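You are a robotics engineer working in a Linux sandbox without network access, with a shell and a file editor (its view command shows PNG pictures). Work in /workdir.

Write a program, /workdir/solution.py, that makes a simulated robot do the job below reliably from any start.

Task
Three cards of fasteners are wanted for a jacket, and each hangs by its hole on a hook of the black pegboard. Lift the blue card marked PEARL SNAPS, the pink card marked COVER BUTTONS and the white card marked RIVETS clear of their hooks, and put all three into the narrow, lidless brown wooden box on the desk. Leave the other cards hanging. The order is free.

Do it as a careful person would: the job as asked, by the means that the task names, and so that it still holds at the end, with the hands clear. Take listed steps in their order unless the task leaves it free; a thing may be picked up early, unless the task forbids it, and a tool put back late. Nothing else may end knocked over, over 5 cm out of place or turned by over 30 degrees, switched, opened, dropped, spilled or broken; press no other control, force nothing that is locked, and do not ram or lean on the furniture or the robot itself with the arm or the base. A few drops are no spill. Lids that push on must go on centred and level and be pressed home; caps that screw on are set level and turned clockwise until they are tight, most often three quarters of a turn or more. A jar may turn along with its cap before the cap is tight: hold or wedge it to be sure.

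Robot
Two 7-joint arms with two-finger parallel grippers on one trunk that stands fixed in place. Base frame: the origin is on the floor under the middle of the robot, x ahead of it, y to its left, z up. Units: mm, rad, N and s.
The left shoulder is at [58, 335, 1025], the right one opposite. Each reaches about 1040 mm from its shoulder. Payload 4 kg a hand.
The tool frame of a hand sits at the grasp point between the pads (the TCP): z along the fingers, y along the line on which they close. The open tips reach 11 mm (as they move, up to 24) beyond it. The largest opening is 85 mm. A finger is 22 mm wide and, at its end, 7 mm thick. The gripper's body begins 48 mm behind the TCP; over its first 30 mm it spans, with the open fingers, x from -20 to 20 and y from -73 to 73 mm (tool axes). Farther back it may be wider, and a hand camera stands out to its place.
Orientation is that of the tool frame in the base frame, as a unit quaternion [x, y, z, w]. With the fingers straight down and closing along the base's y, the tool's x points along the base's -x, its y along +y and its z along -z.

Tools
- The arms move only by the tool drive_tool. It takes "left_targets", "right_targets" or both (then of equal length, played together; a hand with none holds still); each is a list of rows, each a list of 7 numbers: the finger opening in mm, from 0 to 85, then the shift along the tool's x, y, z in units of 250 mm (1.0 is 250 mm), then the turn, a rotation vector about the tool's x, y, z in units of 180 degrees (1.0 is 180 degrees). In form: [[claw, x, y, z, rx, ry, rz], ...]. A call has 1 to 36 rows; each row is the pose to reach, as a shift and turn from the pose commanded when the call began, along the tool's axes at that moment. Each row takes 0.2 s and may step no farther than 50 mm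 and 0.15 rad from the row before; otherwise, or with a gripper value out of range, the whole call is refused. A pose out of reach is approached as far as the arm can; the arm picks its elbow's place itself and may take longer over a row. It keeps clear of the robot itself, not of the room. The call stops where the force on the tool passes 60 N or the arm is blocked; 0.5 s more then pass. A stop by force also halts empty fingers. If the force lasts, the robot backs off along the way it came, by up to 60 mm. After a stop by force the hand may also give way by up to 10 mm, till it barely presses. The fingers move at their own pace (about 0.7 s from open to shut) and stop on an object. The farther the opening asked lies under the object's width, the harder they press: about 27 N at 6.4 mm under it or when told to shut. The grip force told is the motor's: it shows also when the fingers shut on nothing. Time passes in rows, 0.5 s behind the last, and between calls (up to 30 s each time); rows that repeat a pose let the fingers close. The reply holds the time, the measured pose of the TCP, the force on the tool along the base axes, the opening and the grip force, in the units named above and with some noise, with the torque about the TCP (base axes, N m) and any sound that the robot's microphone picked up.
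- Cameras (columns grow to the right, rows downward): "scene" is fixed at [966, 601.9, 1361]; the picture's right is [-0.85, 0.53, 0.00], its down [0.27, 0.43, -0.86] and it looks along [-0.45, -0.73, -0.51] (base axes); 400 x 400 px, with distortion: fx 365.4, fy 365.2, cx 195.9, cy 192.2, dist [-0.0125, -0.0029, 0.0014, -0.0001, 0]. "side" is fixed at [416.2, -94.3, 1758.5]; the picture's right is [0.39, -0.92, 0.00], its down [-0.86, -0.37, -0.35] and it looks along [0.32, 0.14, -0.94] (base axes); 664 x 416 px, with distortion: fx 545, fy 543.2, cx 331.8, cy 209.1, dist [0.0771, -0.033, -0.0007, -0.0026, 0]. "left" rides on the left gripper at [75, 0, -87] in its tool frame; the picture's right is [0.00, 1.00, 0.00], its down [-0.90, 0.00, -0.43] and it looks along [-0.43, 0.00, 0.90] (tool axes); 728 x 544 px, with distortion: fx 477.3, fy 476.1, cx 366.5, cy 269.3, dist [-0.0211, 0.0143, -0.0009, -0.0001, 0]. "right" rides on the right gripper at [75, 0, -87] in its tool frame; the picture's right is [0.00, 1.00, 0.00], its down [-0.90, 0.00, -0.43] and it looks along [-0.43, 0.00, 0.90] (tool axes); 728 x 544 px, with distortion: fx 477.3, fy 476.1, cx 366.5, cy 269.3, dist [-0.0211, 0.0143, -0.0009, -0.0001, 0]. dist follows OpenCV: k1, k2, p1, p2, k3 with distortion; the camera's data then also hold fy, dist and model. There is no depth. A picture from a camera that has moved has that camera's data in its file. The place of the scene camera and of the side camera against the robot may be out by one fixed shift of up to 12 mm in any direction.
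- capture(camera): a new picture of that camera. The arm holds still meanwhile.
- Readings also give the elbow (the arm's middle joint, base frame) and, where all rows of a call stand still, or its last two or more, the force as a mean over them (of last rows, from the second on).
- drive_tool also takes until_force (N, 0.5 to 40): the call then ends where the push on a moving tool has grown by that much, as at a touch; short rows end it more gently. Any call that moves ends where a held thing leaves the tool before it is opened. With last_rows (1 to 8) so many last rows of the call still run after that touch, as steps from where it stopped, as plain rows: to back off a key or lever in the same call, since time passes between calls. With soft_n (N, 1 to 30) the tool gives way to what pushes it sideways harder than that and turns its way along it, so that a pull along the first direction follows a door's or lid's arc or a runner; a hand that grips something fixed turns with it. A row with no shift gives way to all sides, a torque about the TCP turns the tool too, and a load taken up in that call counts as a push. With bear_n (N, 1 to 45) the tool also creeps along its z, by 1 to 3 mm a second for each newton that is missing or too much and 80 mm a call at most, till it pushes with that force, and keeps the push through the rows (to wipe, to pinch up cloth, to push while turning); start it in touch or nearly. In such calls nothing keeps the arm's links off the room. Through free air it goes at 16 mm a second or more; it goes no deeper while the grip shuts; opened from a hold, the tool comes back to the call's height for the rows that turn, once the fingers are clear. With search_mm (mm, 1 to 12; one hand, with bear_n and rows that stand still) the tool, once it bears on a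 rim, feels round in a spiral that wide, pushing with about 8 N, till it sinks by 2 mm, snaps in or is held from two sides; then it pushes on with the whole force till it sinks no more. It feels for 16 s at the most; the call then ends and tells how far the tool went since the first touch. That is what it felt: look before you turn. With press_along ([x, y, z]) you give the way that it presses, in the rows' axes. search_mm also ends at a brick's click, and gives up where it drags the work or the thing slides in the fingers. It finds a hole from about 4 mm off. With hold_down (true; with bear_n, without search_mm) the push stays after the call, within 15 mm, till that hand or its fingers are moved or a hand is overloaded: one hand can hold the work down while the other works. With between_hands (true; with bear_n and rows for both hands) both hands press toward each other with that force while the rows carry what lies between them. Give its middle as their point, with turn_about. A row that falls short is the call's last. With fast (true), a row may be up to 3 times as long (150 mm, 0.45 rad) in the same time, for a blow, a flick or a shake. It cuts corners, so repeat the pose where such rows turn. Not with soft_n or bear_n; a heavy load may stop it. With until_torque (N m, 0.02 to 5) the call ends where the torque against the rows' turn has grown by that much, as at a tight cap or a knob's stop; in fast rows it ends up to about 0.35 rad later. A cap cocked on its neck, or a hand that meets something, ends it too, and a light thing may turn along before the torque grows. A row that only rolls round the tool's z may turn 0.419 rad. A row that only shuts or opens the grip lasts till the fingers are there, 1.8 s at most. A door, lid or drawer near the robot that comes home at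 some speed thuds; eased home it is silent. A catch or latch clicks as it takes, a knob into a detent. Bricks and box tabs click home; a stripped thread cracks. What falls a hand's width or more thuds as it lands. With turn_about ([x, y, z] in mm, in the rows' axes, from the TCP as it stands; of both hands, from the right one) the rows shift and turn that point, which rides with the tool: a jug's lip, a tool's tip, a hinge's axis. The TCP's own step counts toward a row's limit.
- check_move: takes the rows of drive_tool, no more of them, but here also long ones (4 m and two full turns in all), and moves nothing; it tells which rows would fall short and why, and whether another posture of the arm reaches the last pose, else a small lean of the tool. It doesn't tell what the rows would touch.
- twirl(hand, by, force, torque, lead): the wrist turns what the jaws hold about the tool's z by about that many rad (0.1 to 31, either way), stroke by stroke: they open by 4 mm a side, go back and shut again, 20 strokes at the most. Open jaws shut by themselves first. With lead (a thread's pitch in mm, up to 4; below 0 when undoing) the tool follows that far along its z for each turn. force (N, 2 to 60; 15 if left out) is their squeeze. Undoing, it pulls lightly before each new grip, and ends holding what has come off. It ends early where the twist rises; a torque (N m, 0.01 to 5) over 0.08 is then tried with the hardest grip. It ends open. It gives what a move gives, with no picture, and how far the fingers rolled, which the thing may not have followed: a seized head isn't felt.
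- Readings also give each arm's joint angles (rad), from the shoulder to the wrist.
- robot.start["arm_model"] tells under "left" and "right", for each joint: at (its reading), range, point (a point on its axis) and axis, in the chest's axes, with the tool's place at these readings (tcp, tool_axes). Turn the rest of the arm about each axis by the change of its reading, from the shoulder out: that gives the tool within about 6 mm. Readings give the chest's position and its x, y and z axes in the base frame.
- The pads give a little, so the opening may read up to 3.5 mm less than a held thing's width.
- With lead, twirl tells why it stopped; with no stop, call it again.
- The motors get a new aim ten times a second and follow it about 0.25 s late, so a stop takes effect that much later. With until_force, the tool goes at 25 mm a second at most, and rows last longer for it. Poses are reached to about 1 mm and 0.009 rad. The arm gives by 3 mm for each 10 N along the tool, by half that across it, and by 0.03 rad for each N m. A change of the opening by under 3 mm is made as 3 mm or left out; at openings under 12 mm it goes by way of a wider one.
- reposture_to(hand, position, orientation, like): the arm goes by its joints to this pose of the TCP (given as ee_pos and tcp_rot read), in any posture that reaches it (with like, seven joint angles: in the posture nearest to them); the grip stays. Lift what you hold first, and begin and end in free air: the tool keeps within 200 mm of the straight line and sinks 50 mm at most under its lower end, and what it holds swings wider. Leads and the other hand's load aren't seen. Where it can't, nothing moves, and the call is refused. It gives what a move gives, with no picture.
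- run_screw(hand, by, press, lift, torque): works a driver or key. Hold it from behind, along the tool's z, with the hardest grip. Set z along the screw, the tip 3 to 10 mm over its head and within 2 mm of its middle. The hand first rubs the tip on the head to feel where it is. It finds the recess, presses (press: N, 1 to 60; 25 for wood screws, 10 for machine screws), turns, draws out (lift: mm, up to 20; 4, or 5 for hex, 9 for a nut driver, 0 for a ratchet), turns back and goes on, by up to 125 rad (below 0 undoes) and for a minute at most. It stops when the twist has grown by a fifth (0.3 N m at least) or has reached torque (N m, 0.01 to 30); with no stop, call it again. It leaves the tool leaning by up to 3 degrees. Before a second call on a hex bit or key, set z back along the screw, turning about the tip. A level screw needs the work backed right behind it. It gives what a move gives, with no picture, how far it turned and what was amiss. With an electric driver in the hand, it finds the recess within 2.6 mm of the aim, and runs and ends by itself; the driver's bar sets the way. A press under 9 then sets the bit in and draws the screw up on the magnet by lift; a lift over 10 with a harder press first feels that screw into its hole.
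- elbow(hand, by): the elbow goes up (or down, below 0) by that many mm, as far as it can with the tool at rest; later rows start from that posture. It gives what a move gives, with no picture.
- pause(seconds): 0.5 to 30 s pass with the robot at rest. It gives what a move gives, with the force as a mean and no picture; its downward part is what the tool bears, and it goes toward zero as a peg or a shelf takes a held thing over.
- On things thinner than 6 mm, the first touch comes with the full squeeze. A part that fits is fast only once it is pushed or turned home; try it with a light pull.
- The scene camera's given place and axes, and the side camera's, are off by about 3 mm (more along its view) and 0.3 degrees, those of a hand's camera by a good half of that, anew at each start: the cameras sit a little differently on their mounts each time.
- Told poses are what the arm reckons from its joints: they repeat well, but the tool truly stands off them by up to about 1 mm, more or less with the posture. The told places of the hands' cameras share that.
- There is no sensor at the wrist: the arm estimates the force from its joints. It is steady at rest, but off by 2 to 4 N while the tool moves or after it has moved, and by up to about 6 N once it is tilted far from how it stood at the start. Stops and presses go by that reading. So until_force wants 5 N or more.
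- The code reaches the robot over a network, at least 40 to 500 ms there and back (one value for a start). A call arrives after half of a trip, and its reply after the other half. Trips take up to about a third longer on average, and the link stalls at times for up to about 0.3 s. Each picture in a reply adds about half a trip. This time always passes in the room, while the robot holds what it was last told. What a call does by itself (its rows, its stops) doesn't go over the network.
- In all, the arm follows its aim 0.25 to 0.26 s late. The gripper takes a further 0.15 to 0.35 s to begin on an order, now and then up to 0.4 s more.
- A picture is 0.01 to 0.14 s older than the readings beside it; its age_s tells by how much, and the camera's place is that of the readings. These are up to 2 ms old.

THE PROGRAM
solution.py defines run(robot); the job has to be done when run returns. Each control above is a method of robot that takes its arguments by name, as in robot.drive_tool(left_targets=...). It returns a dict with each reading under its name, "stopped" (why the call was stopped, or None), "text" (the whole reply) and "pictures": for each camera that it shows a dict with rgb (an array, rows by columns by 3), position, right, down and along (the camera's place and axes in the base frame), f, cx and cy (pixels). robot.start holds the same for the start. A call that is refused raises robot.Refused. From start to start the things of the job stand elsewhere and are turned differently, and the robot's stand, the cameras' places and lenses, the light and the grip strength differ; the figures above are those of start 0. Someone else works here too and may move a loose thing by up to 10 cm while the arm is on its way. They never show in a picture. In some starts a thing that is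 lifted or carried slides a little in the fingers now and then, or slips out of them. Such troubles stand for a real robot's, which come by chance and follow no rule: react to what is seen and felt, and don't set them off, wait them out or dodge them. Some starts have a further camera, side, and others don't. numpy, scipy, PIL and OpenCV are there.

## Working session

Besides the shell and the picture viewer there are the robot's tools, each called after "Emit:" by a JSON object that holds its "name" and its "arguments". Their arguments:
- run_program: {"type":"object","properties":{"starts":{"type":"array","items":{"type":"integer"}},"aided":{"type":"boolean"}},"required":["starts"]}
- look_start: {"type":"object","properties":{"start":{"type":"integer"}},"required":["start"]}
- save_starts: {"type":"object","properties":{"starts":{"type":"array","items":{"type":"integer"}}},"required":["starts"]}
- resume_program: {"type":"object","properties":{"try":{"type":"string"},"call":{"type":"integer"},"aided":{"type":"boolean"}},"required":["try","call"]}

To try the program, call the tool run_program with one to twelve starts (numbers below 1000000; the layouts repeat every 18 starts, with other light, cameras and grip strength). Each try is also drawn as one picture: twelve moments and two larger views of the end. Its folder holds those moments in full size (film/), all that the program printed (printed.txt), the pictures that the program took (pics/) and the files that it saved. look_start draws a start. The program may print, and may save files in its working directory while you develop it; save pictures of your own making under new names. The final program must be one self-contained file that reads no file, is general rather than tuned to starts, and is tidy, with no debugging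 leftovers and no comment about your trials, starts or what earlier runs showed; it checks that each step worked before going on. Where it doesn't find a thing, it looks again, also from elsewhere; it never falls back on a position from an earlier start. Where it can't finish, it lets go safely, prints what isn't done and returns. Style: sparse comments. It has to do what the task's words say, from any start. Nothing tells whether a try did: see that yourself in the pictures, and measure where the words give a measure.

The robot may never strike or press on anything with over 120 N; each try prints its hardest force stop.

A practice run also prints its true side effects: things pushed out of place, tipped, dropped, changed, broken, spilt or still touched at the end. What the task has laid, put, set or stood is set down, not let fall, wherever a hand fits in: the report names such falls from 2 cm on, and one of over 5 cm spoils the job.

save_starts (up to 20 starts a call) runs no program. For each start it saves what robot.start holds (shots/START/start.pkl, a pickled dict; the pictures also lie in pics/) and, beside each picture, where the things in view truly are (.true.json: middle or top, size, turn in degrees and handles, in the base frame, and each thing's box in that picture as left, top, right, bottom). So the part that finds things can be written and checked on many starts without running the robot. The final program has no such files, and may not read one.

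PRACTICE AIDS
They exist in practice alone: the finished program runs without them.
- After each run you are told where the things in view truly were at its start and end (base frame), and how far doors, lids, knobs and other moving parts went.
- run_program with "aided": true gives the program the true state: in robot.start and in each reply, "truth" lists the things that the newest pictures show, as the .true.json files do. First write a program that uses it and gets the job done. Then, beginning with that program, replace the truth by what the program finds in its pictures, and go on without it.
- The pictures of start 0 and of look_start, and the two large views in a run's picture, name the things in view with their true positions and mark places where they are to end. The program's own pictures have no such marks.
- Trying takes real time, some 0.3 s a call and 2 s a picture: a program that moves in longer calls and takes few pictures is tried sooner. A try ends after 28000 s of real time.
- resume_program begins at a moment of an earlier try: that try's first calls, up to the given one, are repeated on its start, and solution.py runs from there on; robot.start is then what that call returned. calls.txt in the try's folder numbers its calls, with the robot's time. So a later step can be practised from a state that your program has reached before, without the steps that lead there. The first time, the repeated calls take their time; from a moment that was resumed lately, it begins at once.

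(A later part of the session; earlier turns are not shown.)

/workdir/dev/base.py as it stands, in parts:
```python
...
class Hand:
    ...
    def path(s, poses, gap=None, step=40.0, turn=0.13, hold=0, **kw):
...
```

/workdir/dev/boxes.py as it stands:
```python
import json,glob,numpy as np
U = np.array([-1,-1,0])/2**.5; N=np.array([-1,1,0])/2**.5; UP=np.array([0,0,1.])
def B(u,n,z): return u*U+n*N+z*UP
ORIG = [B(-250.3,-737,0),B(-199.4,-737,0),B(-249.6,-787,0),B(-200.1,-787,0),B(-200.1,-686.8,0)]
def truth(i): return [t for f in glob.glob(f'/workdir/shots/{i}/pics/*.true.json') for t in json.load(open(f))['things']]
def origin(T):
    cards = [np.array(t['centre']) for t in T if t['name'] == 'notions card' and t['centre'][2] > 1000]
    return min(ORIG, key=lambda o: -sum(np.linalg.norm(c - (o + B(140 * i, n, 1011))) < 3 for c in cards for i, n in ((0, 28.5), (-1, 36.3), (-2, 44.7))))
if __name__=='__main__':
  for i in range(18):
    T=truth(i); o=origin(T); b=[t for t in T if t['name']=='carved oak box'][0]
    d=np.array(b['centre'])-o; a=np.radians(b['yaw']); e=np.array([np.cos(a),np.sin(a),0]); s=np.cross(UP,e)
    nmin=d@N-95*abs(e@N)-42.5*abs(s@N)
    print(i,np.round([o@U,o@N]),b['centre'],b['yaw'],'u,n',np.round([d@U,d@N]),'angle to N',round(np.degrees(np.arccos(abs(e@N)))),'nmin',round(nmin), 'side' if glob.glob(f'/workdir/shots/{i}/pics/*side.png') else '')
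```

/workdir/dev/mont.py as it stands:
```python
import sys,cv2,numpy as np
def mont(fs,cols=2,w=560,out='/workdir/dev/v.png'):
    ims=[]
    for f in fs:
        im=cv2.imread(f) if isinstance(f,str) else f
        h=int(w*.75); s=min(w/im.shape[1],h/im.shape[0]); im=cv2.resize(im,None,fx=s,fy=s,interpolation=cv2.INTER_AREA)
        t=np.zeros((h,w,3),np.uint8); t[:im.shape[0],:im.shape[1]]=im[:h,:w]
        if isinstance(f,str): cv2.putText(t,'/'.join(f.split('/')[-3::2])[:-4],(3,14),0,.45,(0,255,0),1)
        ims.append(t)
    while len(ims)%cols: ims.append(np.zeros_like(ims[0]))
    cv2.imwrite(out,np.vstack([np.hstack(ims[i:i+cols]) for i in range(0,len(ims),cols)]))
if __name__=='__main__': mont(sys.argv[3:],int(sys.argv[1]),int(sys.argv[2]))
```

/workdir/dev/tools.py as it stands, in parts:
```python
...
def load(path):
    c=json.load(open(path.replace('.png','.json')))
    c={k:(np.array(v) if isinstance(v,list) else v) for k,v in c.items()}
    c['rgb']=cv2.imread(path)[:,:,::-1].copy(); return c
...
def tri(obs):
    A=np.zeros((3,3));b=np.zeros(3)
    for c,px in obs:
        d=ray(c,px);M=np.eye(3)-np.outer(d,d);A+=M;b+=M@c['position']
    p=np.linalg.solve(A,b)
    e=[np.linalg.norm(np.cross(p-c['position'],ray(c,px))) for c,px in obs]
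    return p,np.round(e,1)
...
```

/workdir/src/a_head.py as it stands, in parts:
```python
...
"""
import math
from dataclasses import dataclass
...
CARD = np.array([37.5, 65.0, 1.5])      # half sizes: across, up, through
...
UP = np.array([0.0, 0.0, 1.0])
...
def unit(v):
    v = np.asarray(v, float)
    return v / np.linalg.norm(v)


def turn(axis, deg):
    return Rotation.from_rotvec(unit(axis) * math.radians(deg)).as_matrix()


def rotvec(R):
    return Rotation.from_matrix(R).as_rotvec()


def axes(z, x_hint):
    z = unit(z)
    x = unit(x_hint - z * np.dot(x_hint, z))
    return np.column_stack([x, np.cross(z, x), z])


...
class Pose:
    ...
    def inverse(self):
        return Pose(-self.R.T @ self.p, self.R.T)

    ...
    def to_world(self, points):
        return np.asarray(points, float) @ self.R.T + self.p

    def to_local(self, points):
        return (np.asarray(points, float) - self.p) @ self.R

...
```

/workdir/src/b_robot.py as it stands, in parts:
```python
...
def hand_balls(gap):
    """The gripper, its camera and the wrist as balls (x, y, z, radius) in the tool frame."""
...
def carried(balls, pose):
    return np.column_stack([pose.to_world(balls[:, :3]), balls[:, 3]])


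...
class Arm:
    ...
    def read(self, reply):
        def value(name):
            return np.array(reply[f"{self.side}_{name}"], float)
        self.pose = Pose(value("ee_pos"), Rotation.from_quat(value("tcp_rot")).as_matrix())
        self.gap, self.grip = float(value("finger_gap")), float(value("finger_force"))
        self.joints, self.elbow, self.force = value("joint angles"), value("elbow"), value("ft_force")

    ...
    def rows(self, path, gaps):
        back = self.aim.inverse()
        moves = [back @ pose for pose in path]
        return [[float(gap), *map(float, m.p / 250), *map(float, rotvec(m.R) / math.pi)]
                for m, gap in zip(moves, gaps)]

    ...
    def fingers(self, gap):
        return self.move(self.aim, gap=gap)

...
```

View /workdir/dev/v.png

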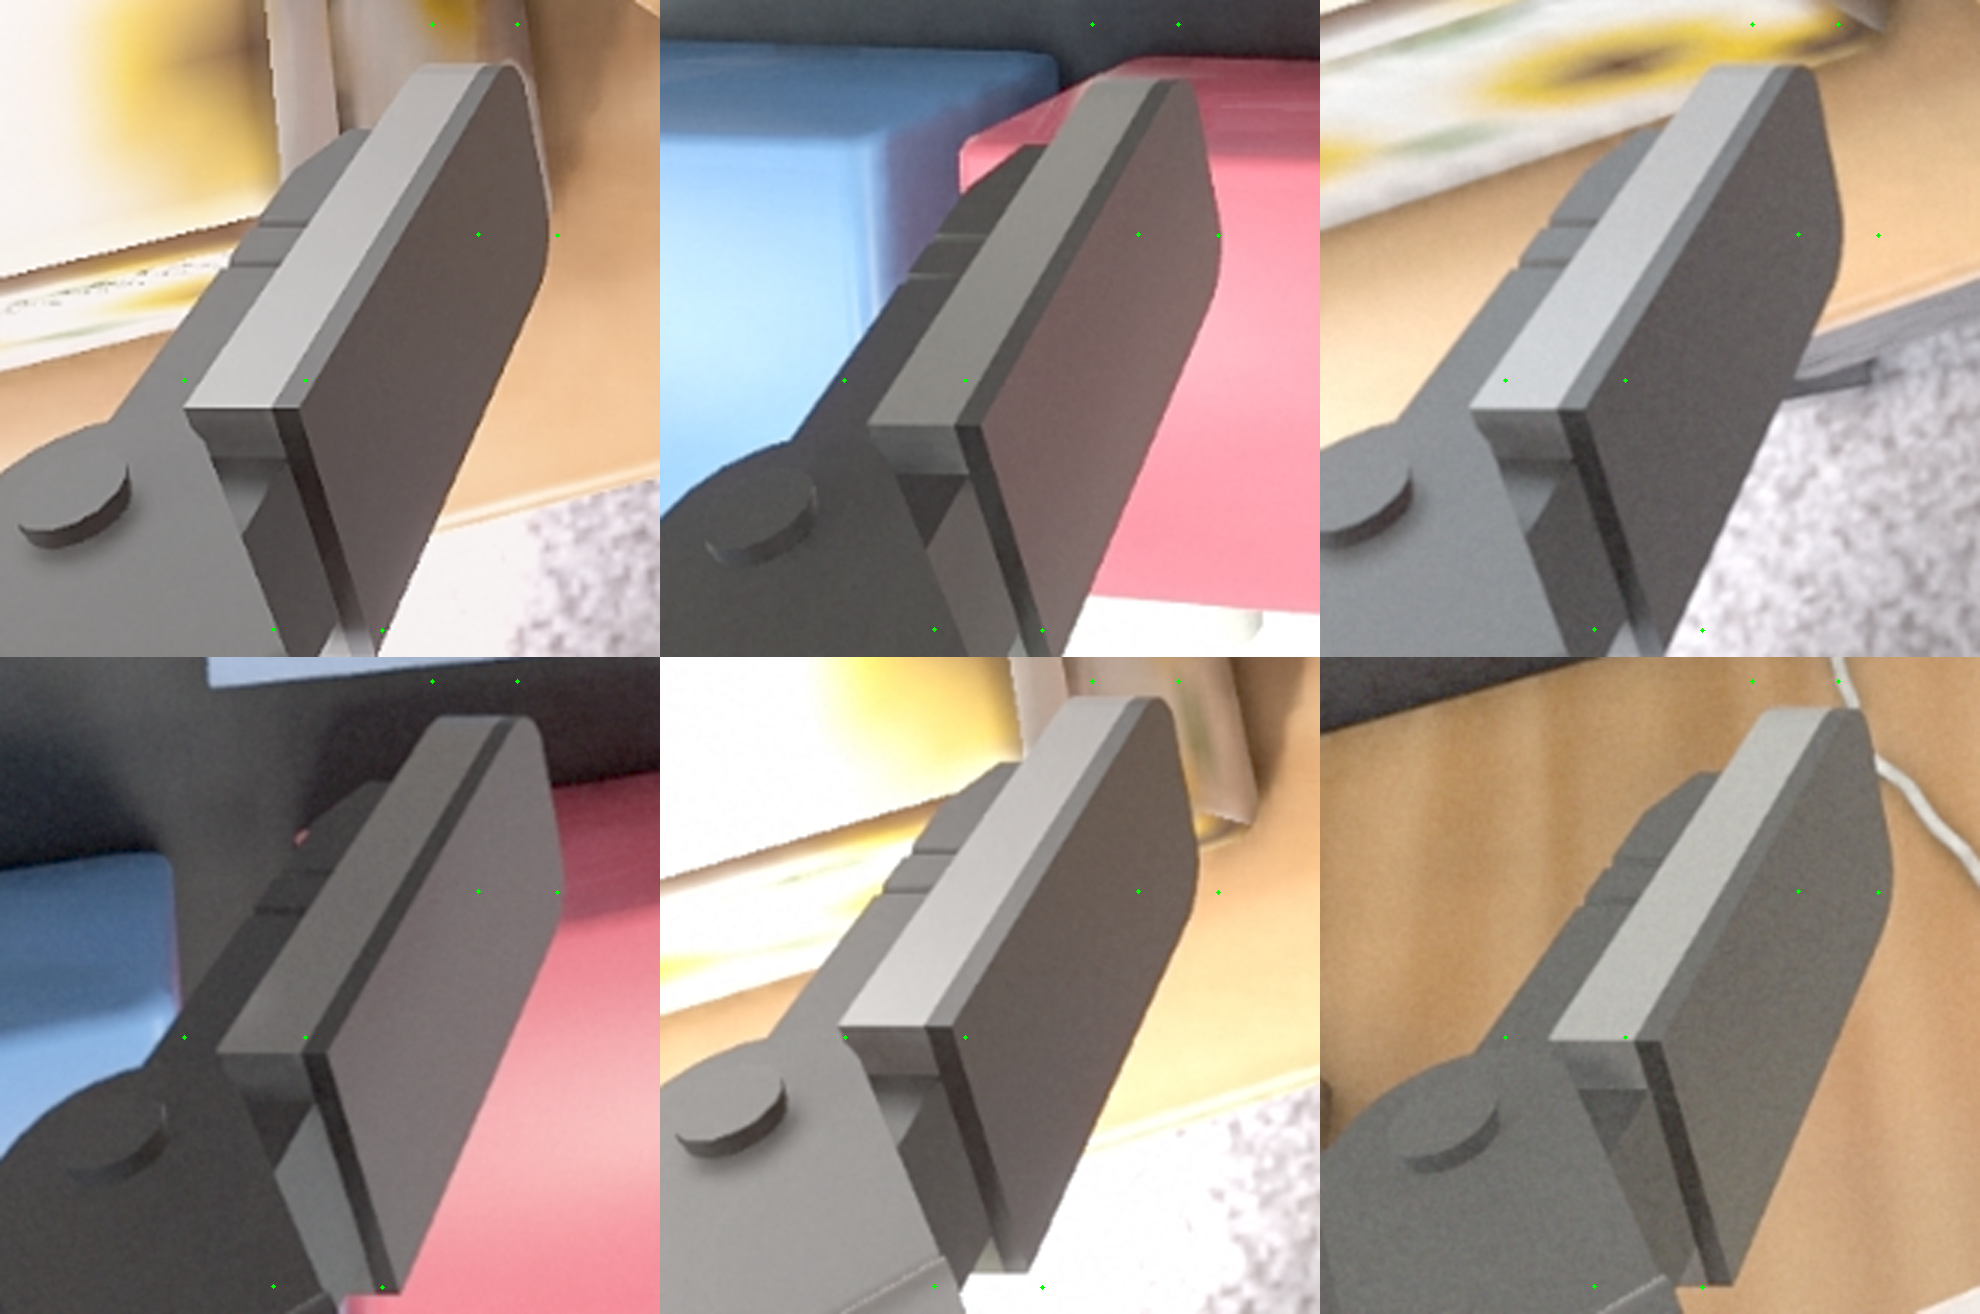

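```bash
cd /workdir && cat > src/c_see.py <<'E'
# ---------------------------------------------------------------- pictures

class View:
    """A picture with its camera. What the given balls hide counts as unseen (NaN)."""

    def __init__(self, picture, shift=0.0, hiding=()):
        self.rgb = np.asarray(picture["rgb"], np.uint8)
        self.eye = Pose(np.array(picture["position"], float) + shift,
                        np.column_stack([picture["right"], picture["down"], picture["along"]]).astype(float))
        self.focal = np.array([picture["f"], picture.get("fy", picture["f"])], float)
        self.centre = np.array([picture["cx"], picture["cy"]], float)
        self.dist = np.array(picture.get("dist", np.zeros(5)), float)
        self.hidden = np.zeros(self.rgb.shape[:2], np.uint8)
        for balls in hiding:
            depth = self.eye.to_local(balls[:, :3])[:, 2]
            near = depth > balls[:, 3] + 25
            for (x, y), r in zip(self.project(balls[near, :3]), (balls[near, 3] + 1.5) * self.focal[0] / depth[near]):
                cv2.circle(self.hidden, (int(x), int(y)), int(r) + 2, 1, -1)
        self.log = cv2.GaussianBlur(np.log(self.rgb.astype(np.float32) + 12), (0, 0), 0.7)
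        self.log[self.hidden > 0] = np.nan

    def project(self, points):
        local = self.eye.to_local(points)
        flat = np.clip(local[..., :2] / np.maximum(local[..., 2:], 1), -1.6, 1.6)
        x, y = flat[..., 0], flat[..., 1]
        k1, k2, p1, p2, k3 = self.dist
        r = np.minimum(x * x + y * y, 1.2)
        grow = 1 + r * (k1 + r * (k2 + r * k3))
        bent = [x * grow + 2 * p1 * x * y + p2 * (r + 2 * x * x), y * grow + p1 * (r + 2 * y * y) + 2 * p2 * x * y]
        return np.stack(bent, axis=-1) * self.focal + self.centre

    def ray(self, pixel):
        return unit(self.eye.R @ [*((pixel - self.centre) / self.focal), 1.0])

    def pixel_size(self, point):
        return self.eye.to_local(point)[2] / self.focal[0]

    def sample(self, points):
        """The logarithm of the colour at which these points are seen."""
        grid = self.project(points).reshape(len(points), -1, 2).astype(np.float32)
        return cv2.remap(self.log, grid, None, cv2.INTER_LINEAR, borderValue=(math.nan,) * 3).reshape(points.shape)

    def flatten(self, plane, half, step):
        """What lies in the x-y plane of a pose; columns run along its x and rows along its y."""
        x, y = np.meshgrid(*(np.arange(-round(h / step), round(h / step) + 1) * step for h in half))
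        return self.sample(plane.to_world(np.dstack([x, y, 0 * x])))


def edge(a, b, across, pieces, sign=0):
    """An edge as short pieces: (points, the way across, +1 if that way is darker or 0 if unknown)."""
    points = np.linspace(a, b, 5 * pieces).reshape(pieces, 5, 3)
    return [(piece, np.array(across, float), sign) for piece in points]


def edge_strength(view, edges, places, turns, blur):
    """For each placing of the edges, how sharp a step the picture shows at each piece."""
    points, across, signs = (np.array(part) for part in zip(*edges))
    reach = max(blur, 0.8 * view.pixel_size(places[0] + turns[0] @ points.mean(axis=(0, 1))))
    sides = np.array([points - reach * across[:, None], points + reach * across[:, None]])
    world = (sides.reshape(-1, 3) @ turns.transpose(0, 2, 1) + places[:, None]).reshape(-1, *sides.shape)
    colours = view.sample(world)
    step = (colours[:, 0] - colours[:, 1]).mean(axis=2)
    return np.where(signs, np.maximum(step.mean(axis=2), 0), np.sqrt((step ** 2).mean(axis=2)))


def fit(views, outline, pose, moves, sizes):
    """Shifts and turns a pose until its outline lies on the edges in the views.

    outline(eye) lists the edges seen from eye, in the thing's own axes. Each of moves is a shift and
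    a turn (base axes) that displaces the outline by about 1 mm; sizes are the search steps, coarse to fine.
    """
    span = {1: 6, 2: 4, 3: 3, 4: 2}.get(len(moves), 1)
    grid = np.array(sorted(itertools.product(range(-span, span + 1), repeat=len(moves)), key=np.linalg.norm))
    for size in sizes:
        tries = size * grid @ np.array(moves, float)
        places, turns = pose.p + tries[:, :3], Rotation.from_rotvec(tries[:, 3:]).as_matrix() @ pose.R
        score = 0
        for view in views:
            strength = np.sqrt(edge_strength(view, outline(pose.to_local(view.eye.p)), places, turns, 0.7 * size))
            score += np.nansum(np.where(np.isnan(strength), strength[0], strength)[:, ~np.isnan(strength[0])], axis=1)
        best = int(np.argmax(score))
        pose = Pose(places[best], turns[best])
    return pose


def support(view, outline, pose, least):
    """The share of the outline's visible pieces that show a step of at least this strength, and their number."""
    strength = edge_strength(view, outline(pose.to_local(view.eye.p)), pose.p[None], pose.R[None], 1.2)[0]
    seen = strength[~np.isnan(strength)]
    return (seen > least).sum() / max(1, len(seen)), len(seen)


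def shift(direction):
    return [*direction, 0, 0, 0]


def spin(axis, radius):
    return [0, 0, 0, *(np.asarray(axis) / radius)]


E
sed -i 's/^import math$/import itertools\nimport math/' src/a_head.py
cat > dev/data.py <<'E'
import sys,glob,json,pickle,re,time,numpy as np,cv2
sys.path.insert(0,'/workdir/dev')
from tools import load
from boxes import truth,origin,B,U,N
from mont import mont
np.set_printoptions(precision=1,suppress=True,linewidth=200)
def trace(*a): print(*a)
for f in ['a_head','b_robot','c_see']+[g.split('/')[-1][:-3] for g in sorted(glob.glob('/workdir/src/[de]_*.py'))]:
    exec(compile(open(f'/workdir/src/{f}.py').read(),f,'exec'))
def eye_of(c): return Pose(np.array(c['position']),np.column_stack([c['right'],c['down'],c['along']]))
def told_mount(s,h):
    st=pickle.load(open(f'/workdir/shots/{s}/start.pkl','rb'))
    return Pose(np.array(st[h+'_ee_pos']),Rotation.from_quat(st[h+'_tcp_rot']).as_matrix()).inverse()@eye_of(st['pictures'][h])
def tool_of(path):
    s=int(re.search(r'(?:start|shots/)(\d+)/',path)[1]); h=path.split('_')[-1][:-4]
    return eye_of(load(path))@told_mount(s,h).inverse()
def view(path,gap=85,extra=(),off=np.zeros(3),hide=True):
    c=load(path); hid=list(extra); sh=0
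    if path.endswith(('left.png','right.png')):
        t=tool_of(path); sh=t.R@off
        if hide: hid.append(carried(hand_balls(gap),t))
    return View(c,sh,hid)
def pics(run): return [f for f in sorted(glob.glob(f'/workdir/runs/{run}/pics/*.png')) if '/000_' not in f]
def truebox(s):
    b=[t for t in truth(s%18) if t['name']=='carved oak box'][0]; return Pose(np.array(b['centre'])+[0,0,.5],turn(UP,b['yaw']))
def trueboard(s): return Pose(origin(truth(s%18)),np.column_stack([U,UP,N]))
LOOK=(0,1,2,7,9,10,13,17)
def show(a): return np.nan_to_num(np.exp(a)-12)[:,:,::-1].clip(0,255).astype(np.uint8)
E
cat > dev/e4.py <<'E'
exec(open('/workdir/dev/data.py').read())
# average finger look on the plane of the pads' top faces (x=11), and on the inner faces, by the told mounts
acc=[];acc2=[]
for s in range(18):
    for h in ('left','right'):
        f=f'/workdir/shots/{s}/pics/000_{h}.png'; v=view(f,hide=False); t=tool_of(f)
        acc.append(v.flatten(t@Pose(np.array([11,0,-10.]),np.array([[0,0,1.],[1,0,0],[0,1,0]])),(60,30),.1))
# align by translation per finger
G=[np.nan_to_num(a.mean(2),nan=4) for a in acc]
def feat(g): 
    g=cv2.GaussianBlur(g,(0,0),2); return np.sqrt(np.hypot(cv2.Sobel(g,-1,1,0),cv2.Sobel(g,-1,0,1))+.01)
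F=[feat(g) for g in G]; out=[]
for x0 in (80,1000):
    ref=F[0][80:480,x0:x0+120]
    for it in range(3):
        sh=[np.array(cv2.minMaxLoc(cv2.matchTemplate(f[30:530,x0-50:x0+170],ref,cv2.TM_CCOEFF_NORMED))[3])-50 for f in F]
        sh=np.array(sh); sh=sh-np.round(sh.mean(0)).astype(int)
        ref=np.mean([f[80+d[1]:480+d[1],x0+d[0]:x0+120+d[0]] for f,d in zip(F,sh)],0)
    print(sh.std(0)/10, np.abs(sh).max(0)/10)
    m=np.mean([np.roll(g,(-d[1],-d[0]),(0,1)) for g,d in zip(G,sh)],0)
    col=np.diff(m[200:400].mean(0)); row=np.diff(m[:,x0+45:x0+75].mean(1))
    from scipy.signal import find_peaks
    print('y',[(round((i+.5)/10-60,2),round(col[i],3)) for i in find_peaks(abs(col),height=.015)[0] if abs(i-x0-60)<90])
    print('z',[(round((i+.5)/10-40,2),round(row[i],3)) for i in find_peaks(abs(row),height=.015)[0]])
    out.append(m[:,max(0,x0-80):x0+200])
im=np.hstack(out); cv2.imwrite('dev/v.png',((im-3.3)*110).clip(0,255))
E
python3 dev/e4.py
```

```text
[1.7 2.2] [4.1 5. ]
y [(np.float64(-52.75), np.float32(-0.038)), (np.float64(-49.35), np.float32(0.118)), (np.float64(-44.25), np.float32(-0.13)), (np.float64(-42.75), np.float32(0.024))]
z [(np.float64(-39.35), np.float32(-0.049)), (np.float64(-38.85), np.float32(-0.022)), (np.float64(-38.65), np.float32(-0.025)), (np.float64(-38.45), np.float32(-0.041)), (np.float64(-38.25), np.float32(-0.024)), (np.float64(-36.95), np.float32(-0.031)), (np.float64(-36.05), np.float32(-0.028)), (np.float64(-29.95), np.float32(0.038)), (np.float64(-28.65), np.float32(0.021)), (np.float64(-26.55), np.float32(0.038)), (np.float64(6.95), np.float32(-0.015)), (np.float64(7.25), np.float32(-0.016)), (np.float64(15.05), np.float32(-0.025)), (np.float64(15.35), np.float32(-0.021)), (np.float64(15.55), np.float32(-0.019)), (np.float64(17.75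), np.float32(-0.019)), (np.float64(17.95), np.float32(-0.032)), (np.float64(18.35), np.float32(-0.031)), (np.float64(18.65), np.float32(-0.023)), (np.float64(19.05), np.float32(-0.027)), (np.float64(19.75), np.float32(-0.022))]
[1.6 2.2] [3.8 5. ]
y [(np.float64(42.45), np.float32(0.051)), (np.float64(44.05), np.float32(0.13)), (np.float64(49.15), np.float32(-0.114)), (np.float64(52.65), np.float32(0.049))]
z [(np.float64(-39.75), np.float32(-0.032)), (np.float64(-39.15), np.float32(-0.025)), (np.float64(-38.65), np.float32(-0.03)), (np.float64(-38.35), np.float32(-0.03)), (np.float64(-38.15), np.float32(-0.029)), (np.float64(-37.95), np.float32(-0.038)), (np.float64(-28.25), np.float32(0.015)), (np.float64(-26.45), np.float32(0.101)), (np.float64(7.55), np.float32(-0.021)), (np.float64(7.85), np.float32(-0.022)), (np.float64(8.15), np.float32(-0.02)), (np.float64(15.05), np.float32(-0.021)), (np.float64(15.65), np.float32(-0.018)), (np.float64(17.85), np.float32(-0.025)), (np.float64(18.25), np.float32(-0.037)), (np.float64(19.15), np.float32(-0.03)), (np.float64(19.35), np.float32(-0.032)), (np.float64(19.75), np.float32(-0.031))][ WARN:0@5.585] global loadsave.cpp:1063 imwrite_ Unsupported depth image for selected encoder is fallbacked to CV_8U.
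```

View /workdir/dev/v.png

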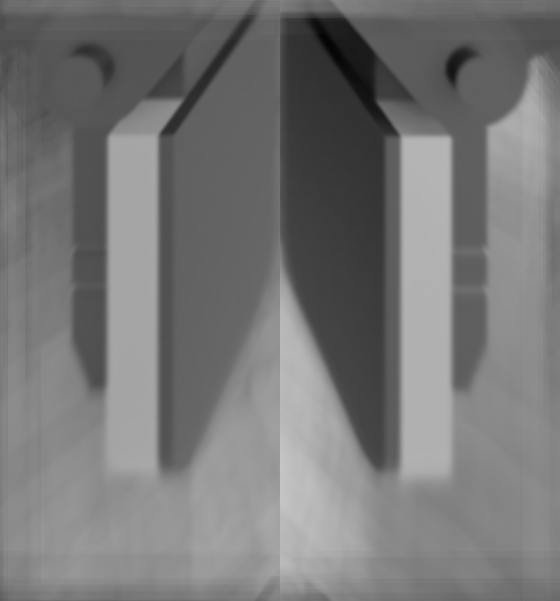

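```bash
cd /workdir && cat > src/d_find.py <<'E'
def finger_outline(eye):
    edges = []
    for s in (-1, 1):
        edges += edge([11, s * 49.25, -24], [11, s * 49.25, 4], [0, s, 0], 3, 1)
        edges += edge([11, s * 44.15, -24], [11, s * 44.15, 4], [0, -s, 0], 3, 1)
        edges += edge([11, s * 44.6, -26.5], [11, s * 48.8, -26.5], [0, 0, -1], 3, 1)
        edges += edge([9, s * 42.6, -26.5], [-5, s * 42.6, -26.5], [0, 0, -1], 1)
        edges += edge([-11, s * 42.6, -18], [-11, s * 42.6, 4], [-1, 0, 0], 2)
    return edges


def mount_error(picture, tool):
    """How far a hand's camera sits from its told place (tool axes), going by the wide open fingers."""
    seen = fit([View(picture)], finger_outline, tool, [shift(a) for a in tool.R.T], (2, 1, 0.5, 0.25, 0.12))
    return -tool.to_local(seen.p)


# ---------------------------------------------------------------- cards

def card_outline(eye, sign=1):
    edges = []
    for axis, pieces in ((0, 6), (1, 4)):
        for s in (-1, 1):
            across, along = s * np.eye(3)[axis], np.eye(3)[1 - axis] * (CARD[1 - axis] - 3)
            back = (eye @ across > CARD[axis]) == (eye[2] > 0)
            middle = across * CARD + [0, 0, -CARD[2] if back else CARD[2]]
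            edges += edge(middle - along, middle + along, across, pieces, sign)
    return edges


def upright(normal):
    """The axes of a card or board that faces this way: right, up, out."""
    return axes(normal * [1, 1, 0], np.cross(UP, normal))


def fit_hanging(views, pose, sizes=(3, 2, 1, 0.5, 0.25)):
    right, up, out = pose.R.T
    depth = unit(pose.p - views[0].eye.p)
    across = axes(depth, UP).T[:2]
    moves = [shift(across[0]), shift(across[1]), shift(2.5 * depth), spin(UP, 30)]
    return fit(views, card_outline, pose, moves, sizes)


def card_from_corners(view, corners):
    """The upright card whose corners are seen at these pixels, or None if no card looks like that."""
    middle = corners.mean(axis=0)
    ray = view.ray(middle)
    place = view.eye.p + ray * view.focal[0] * math.sqrt(3 * CARD[0] * CARD[1] / cv2.contourArea(corners))
    model = CARD * [[-1, -1, 0], [-1, 1, 0], [1, 1, 0], [1, -1, 0]]

    def posed(q):
        return Pose(q[:3], turn(UP, q[3]) @ upright(-ray))

    rough = view.project(posed([*place, 0] * np.ones(4)).to_world(model))
    rings = [np.roll(ring, k, axis=0) for ring in (corners, corners[::-1]) for k in range(4)]
    ring = min(rings, key=lambda r: np.linalg.norm(r - rough))
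    best = min((least_squares(lambda q: (view.project(posed(q).to_world(model)) - ring).ravel(), [*place, yaw])
                for yaw in (-30, 30)), key=lambda found: found.cost)
    size = np.linalg.norm(ring[0] - ring[2])
    return posed(best.x) if np.abs(best.fun).max() < 1.5 + 0.015 * size and abs(best.x[3]) < 68 else None


def find_cards(view):
    """The upright cards that stand out from a dark ground in one view."""
    bright = np.where(view.hidden, 0, cv2.GaussianBlur(view.rgb, (0, 0), 0.8).max(axis=2))
    found = []
    for level in (75, 105, 140, 175):
        mask = cv2.morphologyEx((bright > level).astype(np.uint8), cv2.MORPH_OPEN, np.ones((3, 3), np.uint8))
        for contour in cv2.findContours(mask, cv2.RETR_LIST, cv2.CHAIN_APPROX_SIMPLE)[0]:
            hull = cv2.convexHull(contour).astype(np.float32)
            area = cv2.contourArea(hull)
            if area < 500 or len(hull) < 4 or cv2.contourArea(contour) < 0.85 * area:
                continue
            corners = cv2.approxPolyDP(hull, 0.03 * cv2.arcLength(hull, True), True)[:, 0]
            if len(corners) != 4 or any(cv2.pointPolygonTest(hull, view.project(c.p), False) > 0 for c in found):
                continue
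            pose = card_from_corners(view, corners)
            if pose is None or not 120 < np.linalg.norm(pose.p - view.eye.p) < 1200:
                continue
            pose = fit_hanging([view], pose, (2, 1.5, 1, 0.5))
            share, seen = support(view, card_outline, pose, 0.25)
            if share >= 0.8 and seen >= 14:
                found.append(pose)
    return found


E
cat > dev/e5.py <<'E'
exec(open('/workdir/dev/data.py').read())
OFF={}
for s in LOOK+(5,):
    run=f'009_start{s}' if s!=5 else '008_start5'
    for h in ('left','right'):
        t=time.time()
        fs=[f'/workdir/shots/{s}/pics/000_{h}.png']+[f for f in pics(run) if h in f][:5]
        e=np.array([mount_error(load(f),tool_of(f)) for f in fs]); OFF[s,h]=np.median(e,0)
        print(s,h,OFF[s,h],np.abs(e-OFF[s,h]).max(1),round((time.time()-t)/len(fs),2))
pickle.dump(OFF,open('dev/off.pkl','wb'))
for s in LOOK:
    b=trueboard(s); p=pics(f'009_start{s}')
    for f,h in ((p[0],'left'),(p[2],'right')):
        t=time.time(); c=find_cards(view(f,off=OFF[s,h]))
        print(s,h,round(time.time()-t,1),*[np.round([*b.to_local(x.p),np.degrees(np.arcsin(x.R[:,2]@U))]).astype(int) for x in sorted(c,key=lambda x:x.p@U)])
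E
python3 dev/e5.py
```

```text
0 left [ 0.1 -1.3 -2.6] [0. 0.] 0.06
0 right [ 1.3 -0.6  2.9] [0. 0. 0. 0. 0. 0.] 0.05
1 left [0.6 3.  1.1] [0. 0.] 0.06
1 right [-2.6  2.3  0.8] [0. 0. 0. 0. 0. 0.] 0.05
2 left [1.1 1.5 0.1] [0. 0.] 0.06
2 right [ 1.2 -0.6  2.4] [0.1 0.1 0.2 0.1 0.1 0.1] 0.05
7 left [-1.1 -1.  -0.2] [0.1 0.1] 0.06
7 right [-2.4 -0.9  3.6] [0.  0.1 0.  0.1 0.1 0. ] 0.06
9 left [-1.8 -0.4 -0.6] [0. 0.] 0.06
9 right [0.6 1.  2.8] [0. 0. 0. 0. 0. 0.] 0.05
10 left [ 0.9 -0.2  1. ] [0.1 0.1] 0.05
10 right [ 1.4 -0.1  0.5] [0.  0.1 0.1 0.  0.  0. ] 0.05
13 left [ 3.9 -0.9 -1.8] [0. 0.] 0.05
13 right [-0.8  1.6  0.8] [0.5 0.  0.  0.  0.  0.4] 0.06
17 left [ 1.4 -2.4  0.2] [0.1 0.1] 0.06
17 right [0.9 2.3 0.6] [0. 0. 0. 0. 0. 0.] 0.06
5 left [ 1.4  0.1 -0.5] [0. 0. 0. 0. 0. 0.] 0.06
5 right [ 1.  -1.8  0.5] [0.1 0.  0.  0.  0.  0.1] 0.05
0 left 2.0 [-424 1015   37    0] [-424  861   48    0] [-286 1018   54    1] [-147 1016   44    1] [ -10 1016   36    1] [124 862  40   0] [ 127 1017   53    0] [260 863  56   1]
0 right 0.4 [-282 1011   46    0] [-142 1011   37    0] [  -2 1010   28    0]
1 left 1.6 [-420  862   48    0] [-420 1017   38   -1] [-283 1018   56    1] [-145 1017   46    0] [  -6 1016   36    0] [129 860  38  -1] [ 130 1017   53   -1] [265 861  55   0] [ 271 1015   43   -1]
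1 right 0.9 [-280 1012   46    0] [-141 1012   38   -2] [  -1 1012   30   -1]
2 left 0.7 [-419 1013   35    1] [-418  859   48    0] [-281 1016   53    1] [-143 1015   43    1] [  -5 1016   36    0] [129 863  43   0] [ 133 1018   53    0] [268 864  57   0] [ 272 1018   45    0] [ 446 1003    7   -2]
2 right 0.6 [-279 1012   46    0] [-139 1012   37   -1] [   1 1012   29    0]
7 left 2.6 [-421  866   59    0] [-420 1016   46   -1] [-285 1018   65    0] [-148 1015   54   -1] [ -13 1015   47   -1] [114 866  56  -1] [ 121 1017   65   -1] [255 862  66   0] [ 262 1013   53   -1]
7 right 0.5 [-279 1012   45    0] [-139 1011   38   -1] [   1 1010   30   -1]
9 left 0.8 [-420 1020   47    0] [-419  858   42   -1] [-284 1022   64   -1] [-147 1021   54   -2] [ -11 1020   46   -1] [119 870  52  -2] [ 122 1023   66   -1] [ 264 1020   51   -1] [265 864  58  -2]
9 right 0.4 [-279 1011   47    0] [-140 1011   41   -1] [  -1 1011   32    0]
10 left 2.0 [-421 1013   36    0] [-421  858   46    1] [-283 1015   53    1] [-145 1015   44    1] [  -6 1014   36    0] [128 859  41   0] [ 129 1017   55    1] [265 861  57   0] [ 269 1015   45    0]
10 right 0.4 [-281 1010   46    0] [-141 1010   39    0] [  -2 1009   30    0]
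13 left 1.1 [-420  866   47    0] [-420 1020   37    0] [-283 1022   55    0] [-145 1021   47   -1] [  -7 1020   37   -1] [125 867  44   0] [ 128 1022   57   -1] [264 866  57   0] [ 270 1020   45   -1] [ 423 1014   25   -2]
13 right 0.5 [-280 1012   45    0] [-141 1012   38   -1] [  -2 1011   30    0]
17 left 2.4 [-421 1018   37    0] [-421  865   48    0] [-284 1021   56    0] [-147 1020   47    0] [  -8 1019   36    0] [122 870  45   0] [ 125 1023   58    0] [ 268 1021   45   -1] [271 863  51   0]
17 right 0.4 [-280 1012   43    0] [-140 1011   36    1] [   0 1010   28   -1]
```

```bash
cd /workdir && python3 - <<'E'
s=open('src/c_see.py').read()
s=s.replace("""        self.log = cv2.GaussianBlur(np.log(self.rgb.astype(np.float32) + 12), (0, 0), 0.7)
        self.log[self.hidden > 0] = np.nan""","""        self.image = cv2.GaussianBlur(self.rgb / np.float32(100), (0, 0), 0.7)
        self.image[self.hidden > 0] = np.nan""")
s=s.replace("cv2.remap(self.log,","cv2.remap(self.image,").replace('"""The logarithm of the colour at which these points are seen."""','"""The colours at which these points are seen, in hundreds of levels."""')
open('src/c_see.py','w').write(s)
s=open('dev/data.py').read()
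s=s.replace("np.exp(a)-12","a*100")
open('dev/data.py','w').write(s)
E
python3 dev/e5.py | cut -c1-150 | awk 'NR%3==0 || NR>18'
```

```text
1 left [0.6 3.  1.1] [0. 0.] 0.06
2 right [ 1.2 -0.6  2.4] [0.1 0.1 0.1 0.1 5.9 5.7] 0.06
9 left [-1.6 -0.4 -0.7] [0. 0.] 0.06
10 right [ 1.4 -0.1  0.5] [0.  0.  0.1 0.  0.  5.9] 0.06
17 left [ 1.4 -2.4  0.2] [0.1 0.1] 0.06
5 right [ 1.  -1.8  0.4] [0.1 0.1 0.1 0.1 0.1 0.1] 0.06
0 left 2.2 [-424 1014   33    0] [-424  858   44    0] [-285 1016   51    1] [-147 1015   43    2] [  -7 1014   32    1] [128 859  36   1] [ 130 1016 
0 right 0.5 [-282 1011   45    1] [-142 1011   37    0] [  -2 1010   28    1]
1 left 1.7 [-420  859   44    1] [-420 1015   33   -1] [-281 1016   50    1] [-143 1015   42    1] [  -3 1014   33    1] [130 859  37   1] [ 134 1015 
1 right 1.0 [-280 1012   45    0] [-140 1012   38    1] [   0 1012   29    0]
2 left 0.9 [-419 1012   33    1] [-418  857   46    0] [-280 1015   51    2] [-142 1015   42    2] [  -3 1015   34    1] [133 860  38   1] [ 134 1018 
2 right 0.7 [-279 1012   45    0] [-139 1012   37    0] [   1 1012   28    0]
7 left 3.0 [-421  856   48    0] [-421 1009   37   -1] [-284 1011   54    0] [-146 1009   46    1] [  -9 1009   38    0] [120 857  46   1] [ 127 1010 
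7 right 1.0 [-279 1012   46   -1] [-139 1011   37   -1] [   1 1010   30    0]
9 left 0.9 [-419 1017   40    0] [-419  858   42    0] [-282 1019   56    0] [-144 1018   48    0] [  -5 1017   38    0] [125 865  46   0] [ 129 1020 
9 right 0.6 [-281 1013   44    0] [-141 1013   36   -1] [  -1 1013   28    0]
10 left 2.3 [-421 1012   34    0] [-420  857   45    1] [-282 1015   52    2] [-144 1013   43    1] [  -5 1013   34    1] [130 857  39   0] [ 132 1015
10 right 0.4 [-281 1010   45    0] [-141 1010   37    1] [  -1 1009   29    1]
13 left 1.3 [-420  863   42   -1] [-420 1019   32    0] [-282 1020   51    1] [-142 1018   40    1] [  -3 1017   33    0] [ 131 1020   53    0] [131 8
13 right 0.8 [-282 1013   41    0] [-142 1013   34    1] [  -2 1013   26    1]
17 left 2.7 [-421 1016   34    1] [-420  861   44    1] [-283 1019   53    1] [-144 1018   42    0] [  -5 1018   34    0] [127 865  40   0] [ 130 1021
17 right 0.5 [-280 1012   43    0] [-140 1011   35    1] [   0 1010   28    0]
```

```bash
cd /workdir && python3 - <<'E'
s=open('src/d_find.py').read()
s=s.replace("""    seen = fit([View(picture)], finger_outline""","""    view = View(picture)
    view.image = np.log(view.image + 0.12)
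    seen = fit([view], finger_outline""")
open('src/d_find.py','w').write(s)
E
python3 dev/e5.py | head -18 | awk '{print $1,$2,$(NF-3),$(NF-2),$(NF-1)}' | tr '\n' ';'; cat > dev/e6.py <<'E'
exec(open('/workdir/dev/data.py').read())
OFF=pickle.load(open('dev/off.pkl','rb')); rows=[]
for s in LOOK:
    b=trueboard(s); p=pics(f'009_start{s}'); V=[view(f,off=OFF[s,'right']) for f in p[2:]]
    cs=sorted(find_cards(V[0]),key=lambda x:x.p@U); out=[]; r=[]
    for c in cs:
        c=fit_hanging(V[:2],c,(1,.5,.25))
        c=fit(V[:2],card_outline,c,[shift(c.R[:,2]),spin(c.R[:,0],60),spin(c.R[:,2],60),shift(c.R[:,0])],(.5,.25))
        out.append(np.array([*b.to_local(c.p),*np.degrees(rotvec(b.R.T@c.R))]))
        r.append(show(V[0].flatten(c@Pose(np.array([0,38,1.5]),turn([1,0,0],180)),(37,22),1/3)))
    print(s,*out)
    L=view(p[0],off=OFF[s,'left'])
    for c in sorted(find_cards(L),key=lambda x:x.p@U):
        if c.p[2]>950 and len(r)<8: r.append(show(L.flatten(c@Pose(np.array([0,38,1.5]),turn([1,0,0],180)),(37,22),1/3)))
    rows.append(np.hstack(r+[r[0]*0]*(8-len(r))))
cv2.imwrite('dev/v.png',np.vstack(rows))
E
python3 dev/e6.py
```

```text
0 left -2.6] [0. 0.];0 right 0. 0. 0.1];1 left 1.1] [0. 0.];1 right 0. 0. ];2 left 0.2] [0.1 0.1];2 right 0.1 0.1 0.1];7 left -0.2] [0.1 0.1];7 right 0.1 0. ];9 left -0.6] [0. 0.];9 right 0. 0. 0.];10 left ] [0. 0.];10 right 0. 0. ];13 left -1.8] [0. 0.];13 right 0. 0.1 0.4];17 left 0.3] [0. 0.];17 right 0. 0. 0.];5 left 0. 0. 0.];5 right 0.1 0. 0.1];0 [-282.5 1011.3   44.8   -1.     0.    -0.5] [-142.3 1010.7   36.1   -0.5   -0.1   -0.2] [  -1.9 1010.1   27.4   -0.7    1.2    0. ]
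1 [-280.5 1012.6   45.    -1.2   -0.8   -0. ] [-140.4 1012.5   37.3   -1.2   -0.9    0.2] [  -0.4 1012.    28.8   -1.    -0.1   -0. ]
2 [-279.4 1011.7   43.9   -1.2   -0.3   -0. ] [-139.2 1011.8   36.3   -1.    -0.6    0.2] [   0.8 1011.6   28.7   -0.7    0.7    0.2]
7 [-279.6 1011.3   43.1   -1.2   -0.1   -0.2] [-138.9 1010.9   36.5   -0.5   -0.9   -0. ] [   1.1 1010.7   29.    -0.7   -0.3    0.2]
9 [-280.  1011.1   45.3   -1.    -0.2   -0.2] [-139.7 1010.8   38.3   -0.7   -1.2   -0. ] [  -0.  1010.7   30.6   -0.7    0.1    0.2]
10 [-280.9 1010.1   45.7   -1.4   -0.3   -0.2] [-141.4 1009.7   37.5   -1.2   -0.8   -0. ] [  -1.5 1009.1   28.8   -0.7    0.     0.2]
13 [-280.4 1011.4   44.3   -1.    -0.4   -0.2] [-140.6 1011.3   36.8   -0.7   -0.8   -0. ] [  -0.8 1011.3   28.9   -1.     0.3    0.2]
17 [-280.1 1011.8   42.3   -1.    -0.4   -0.5] [-139.9 1010.9   34.9   -0.5   -0.9   -0. ] [   0.7 1010.4   27.    -1.     0.2    0. ]
```

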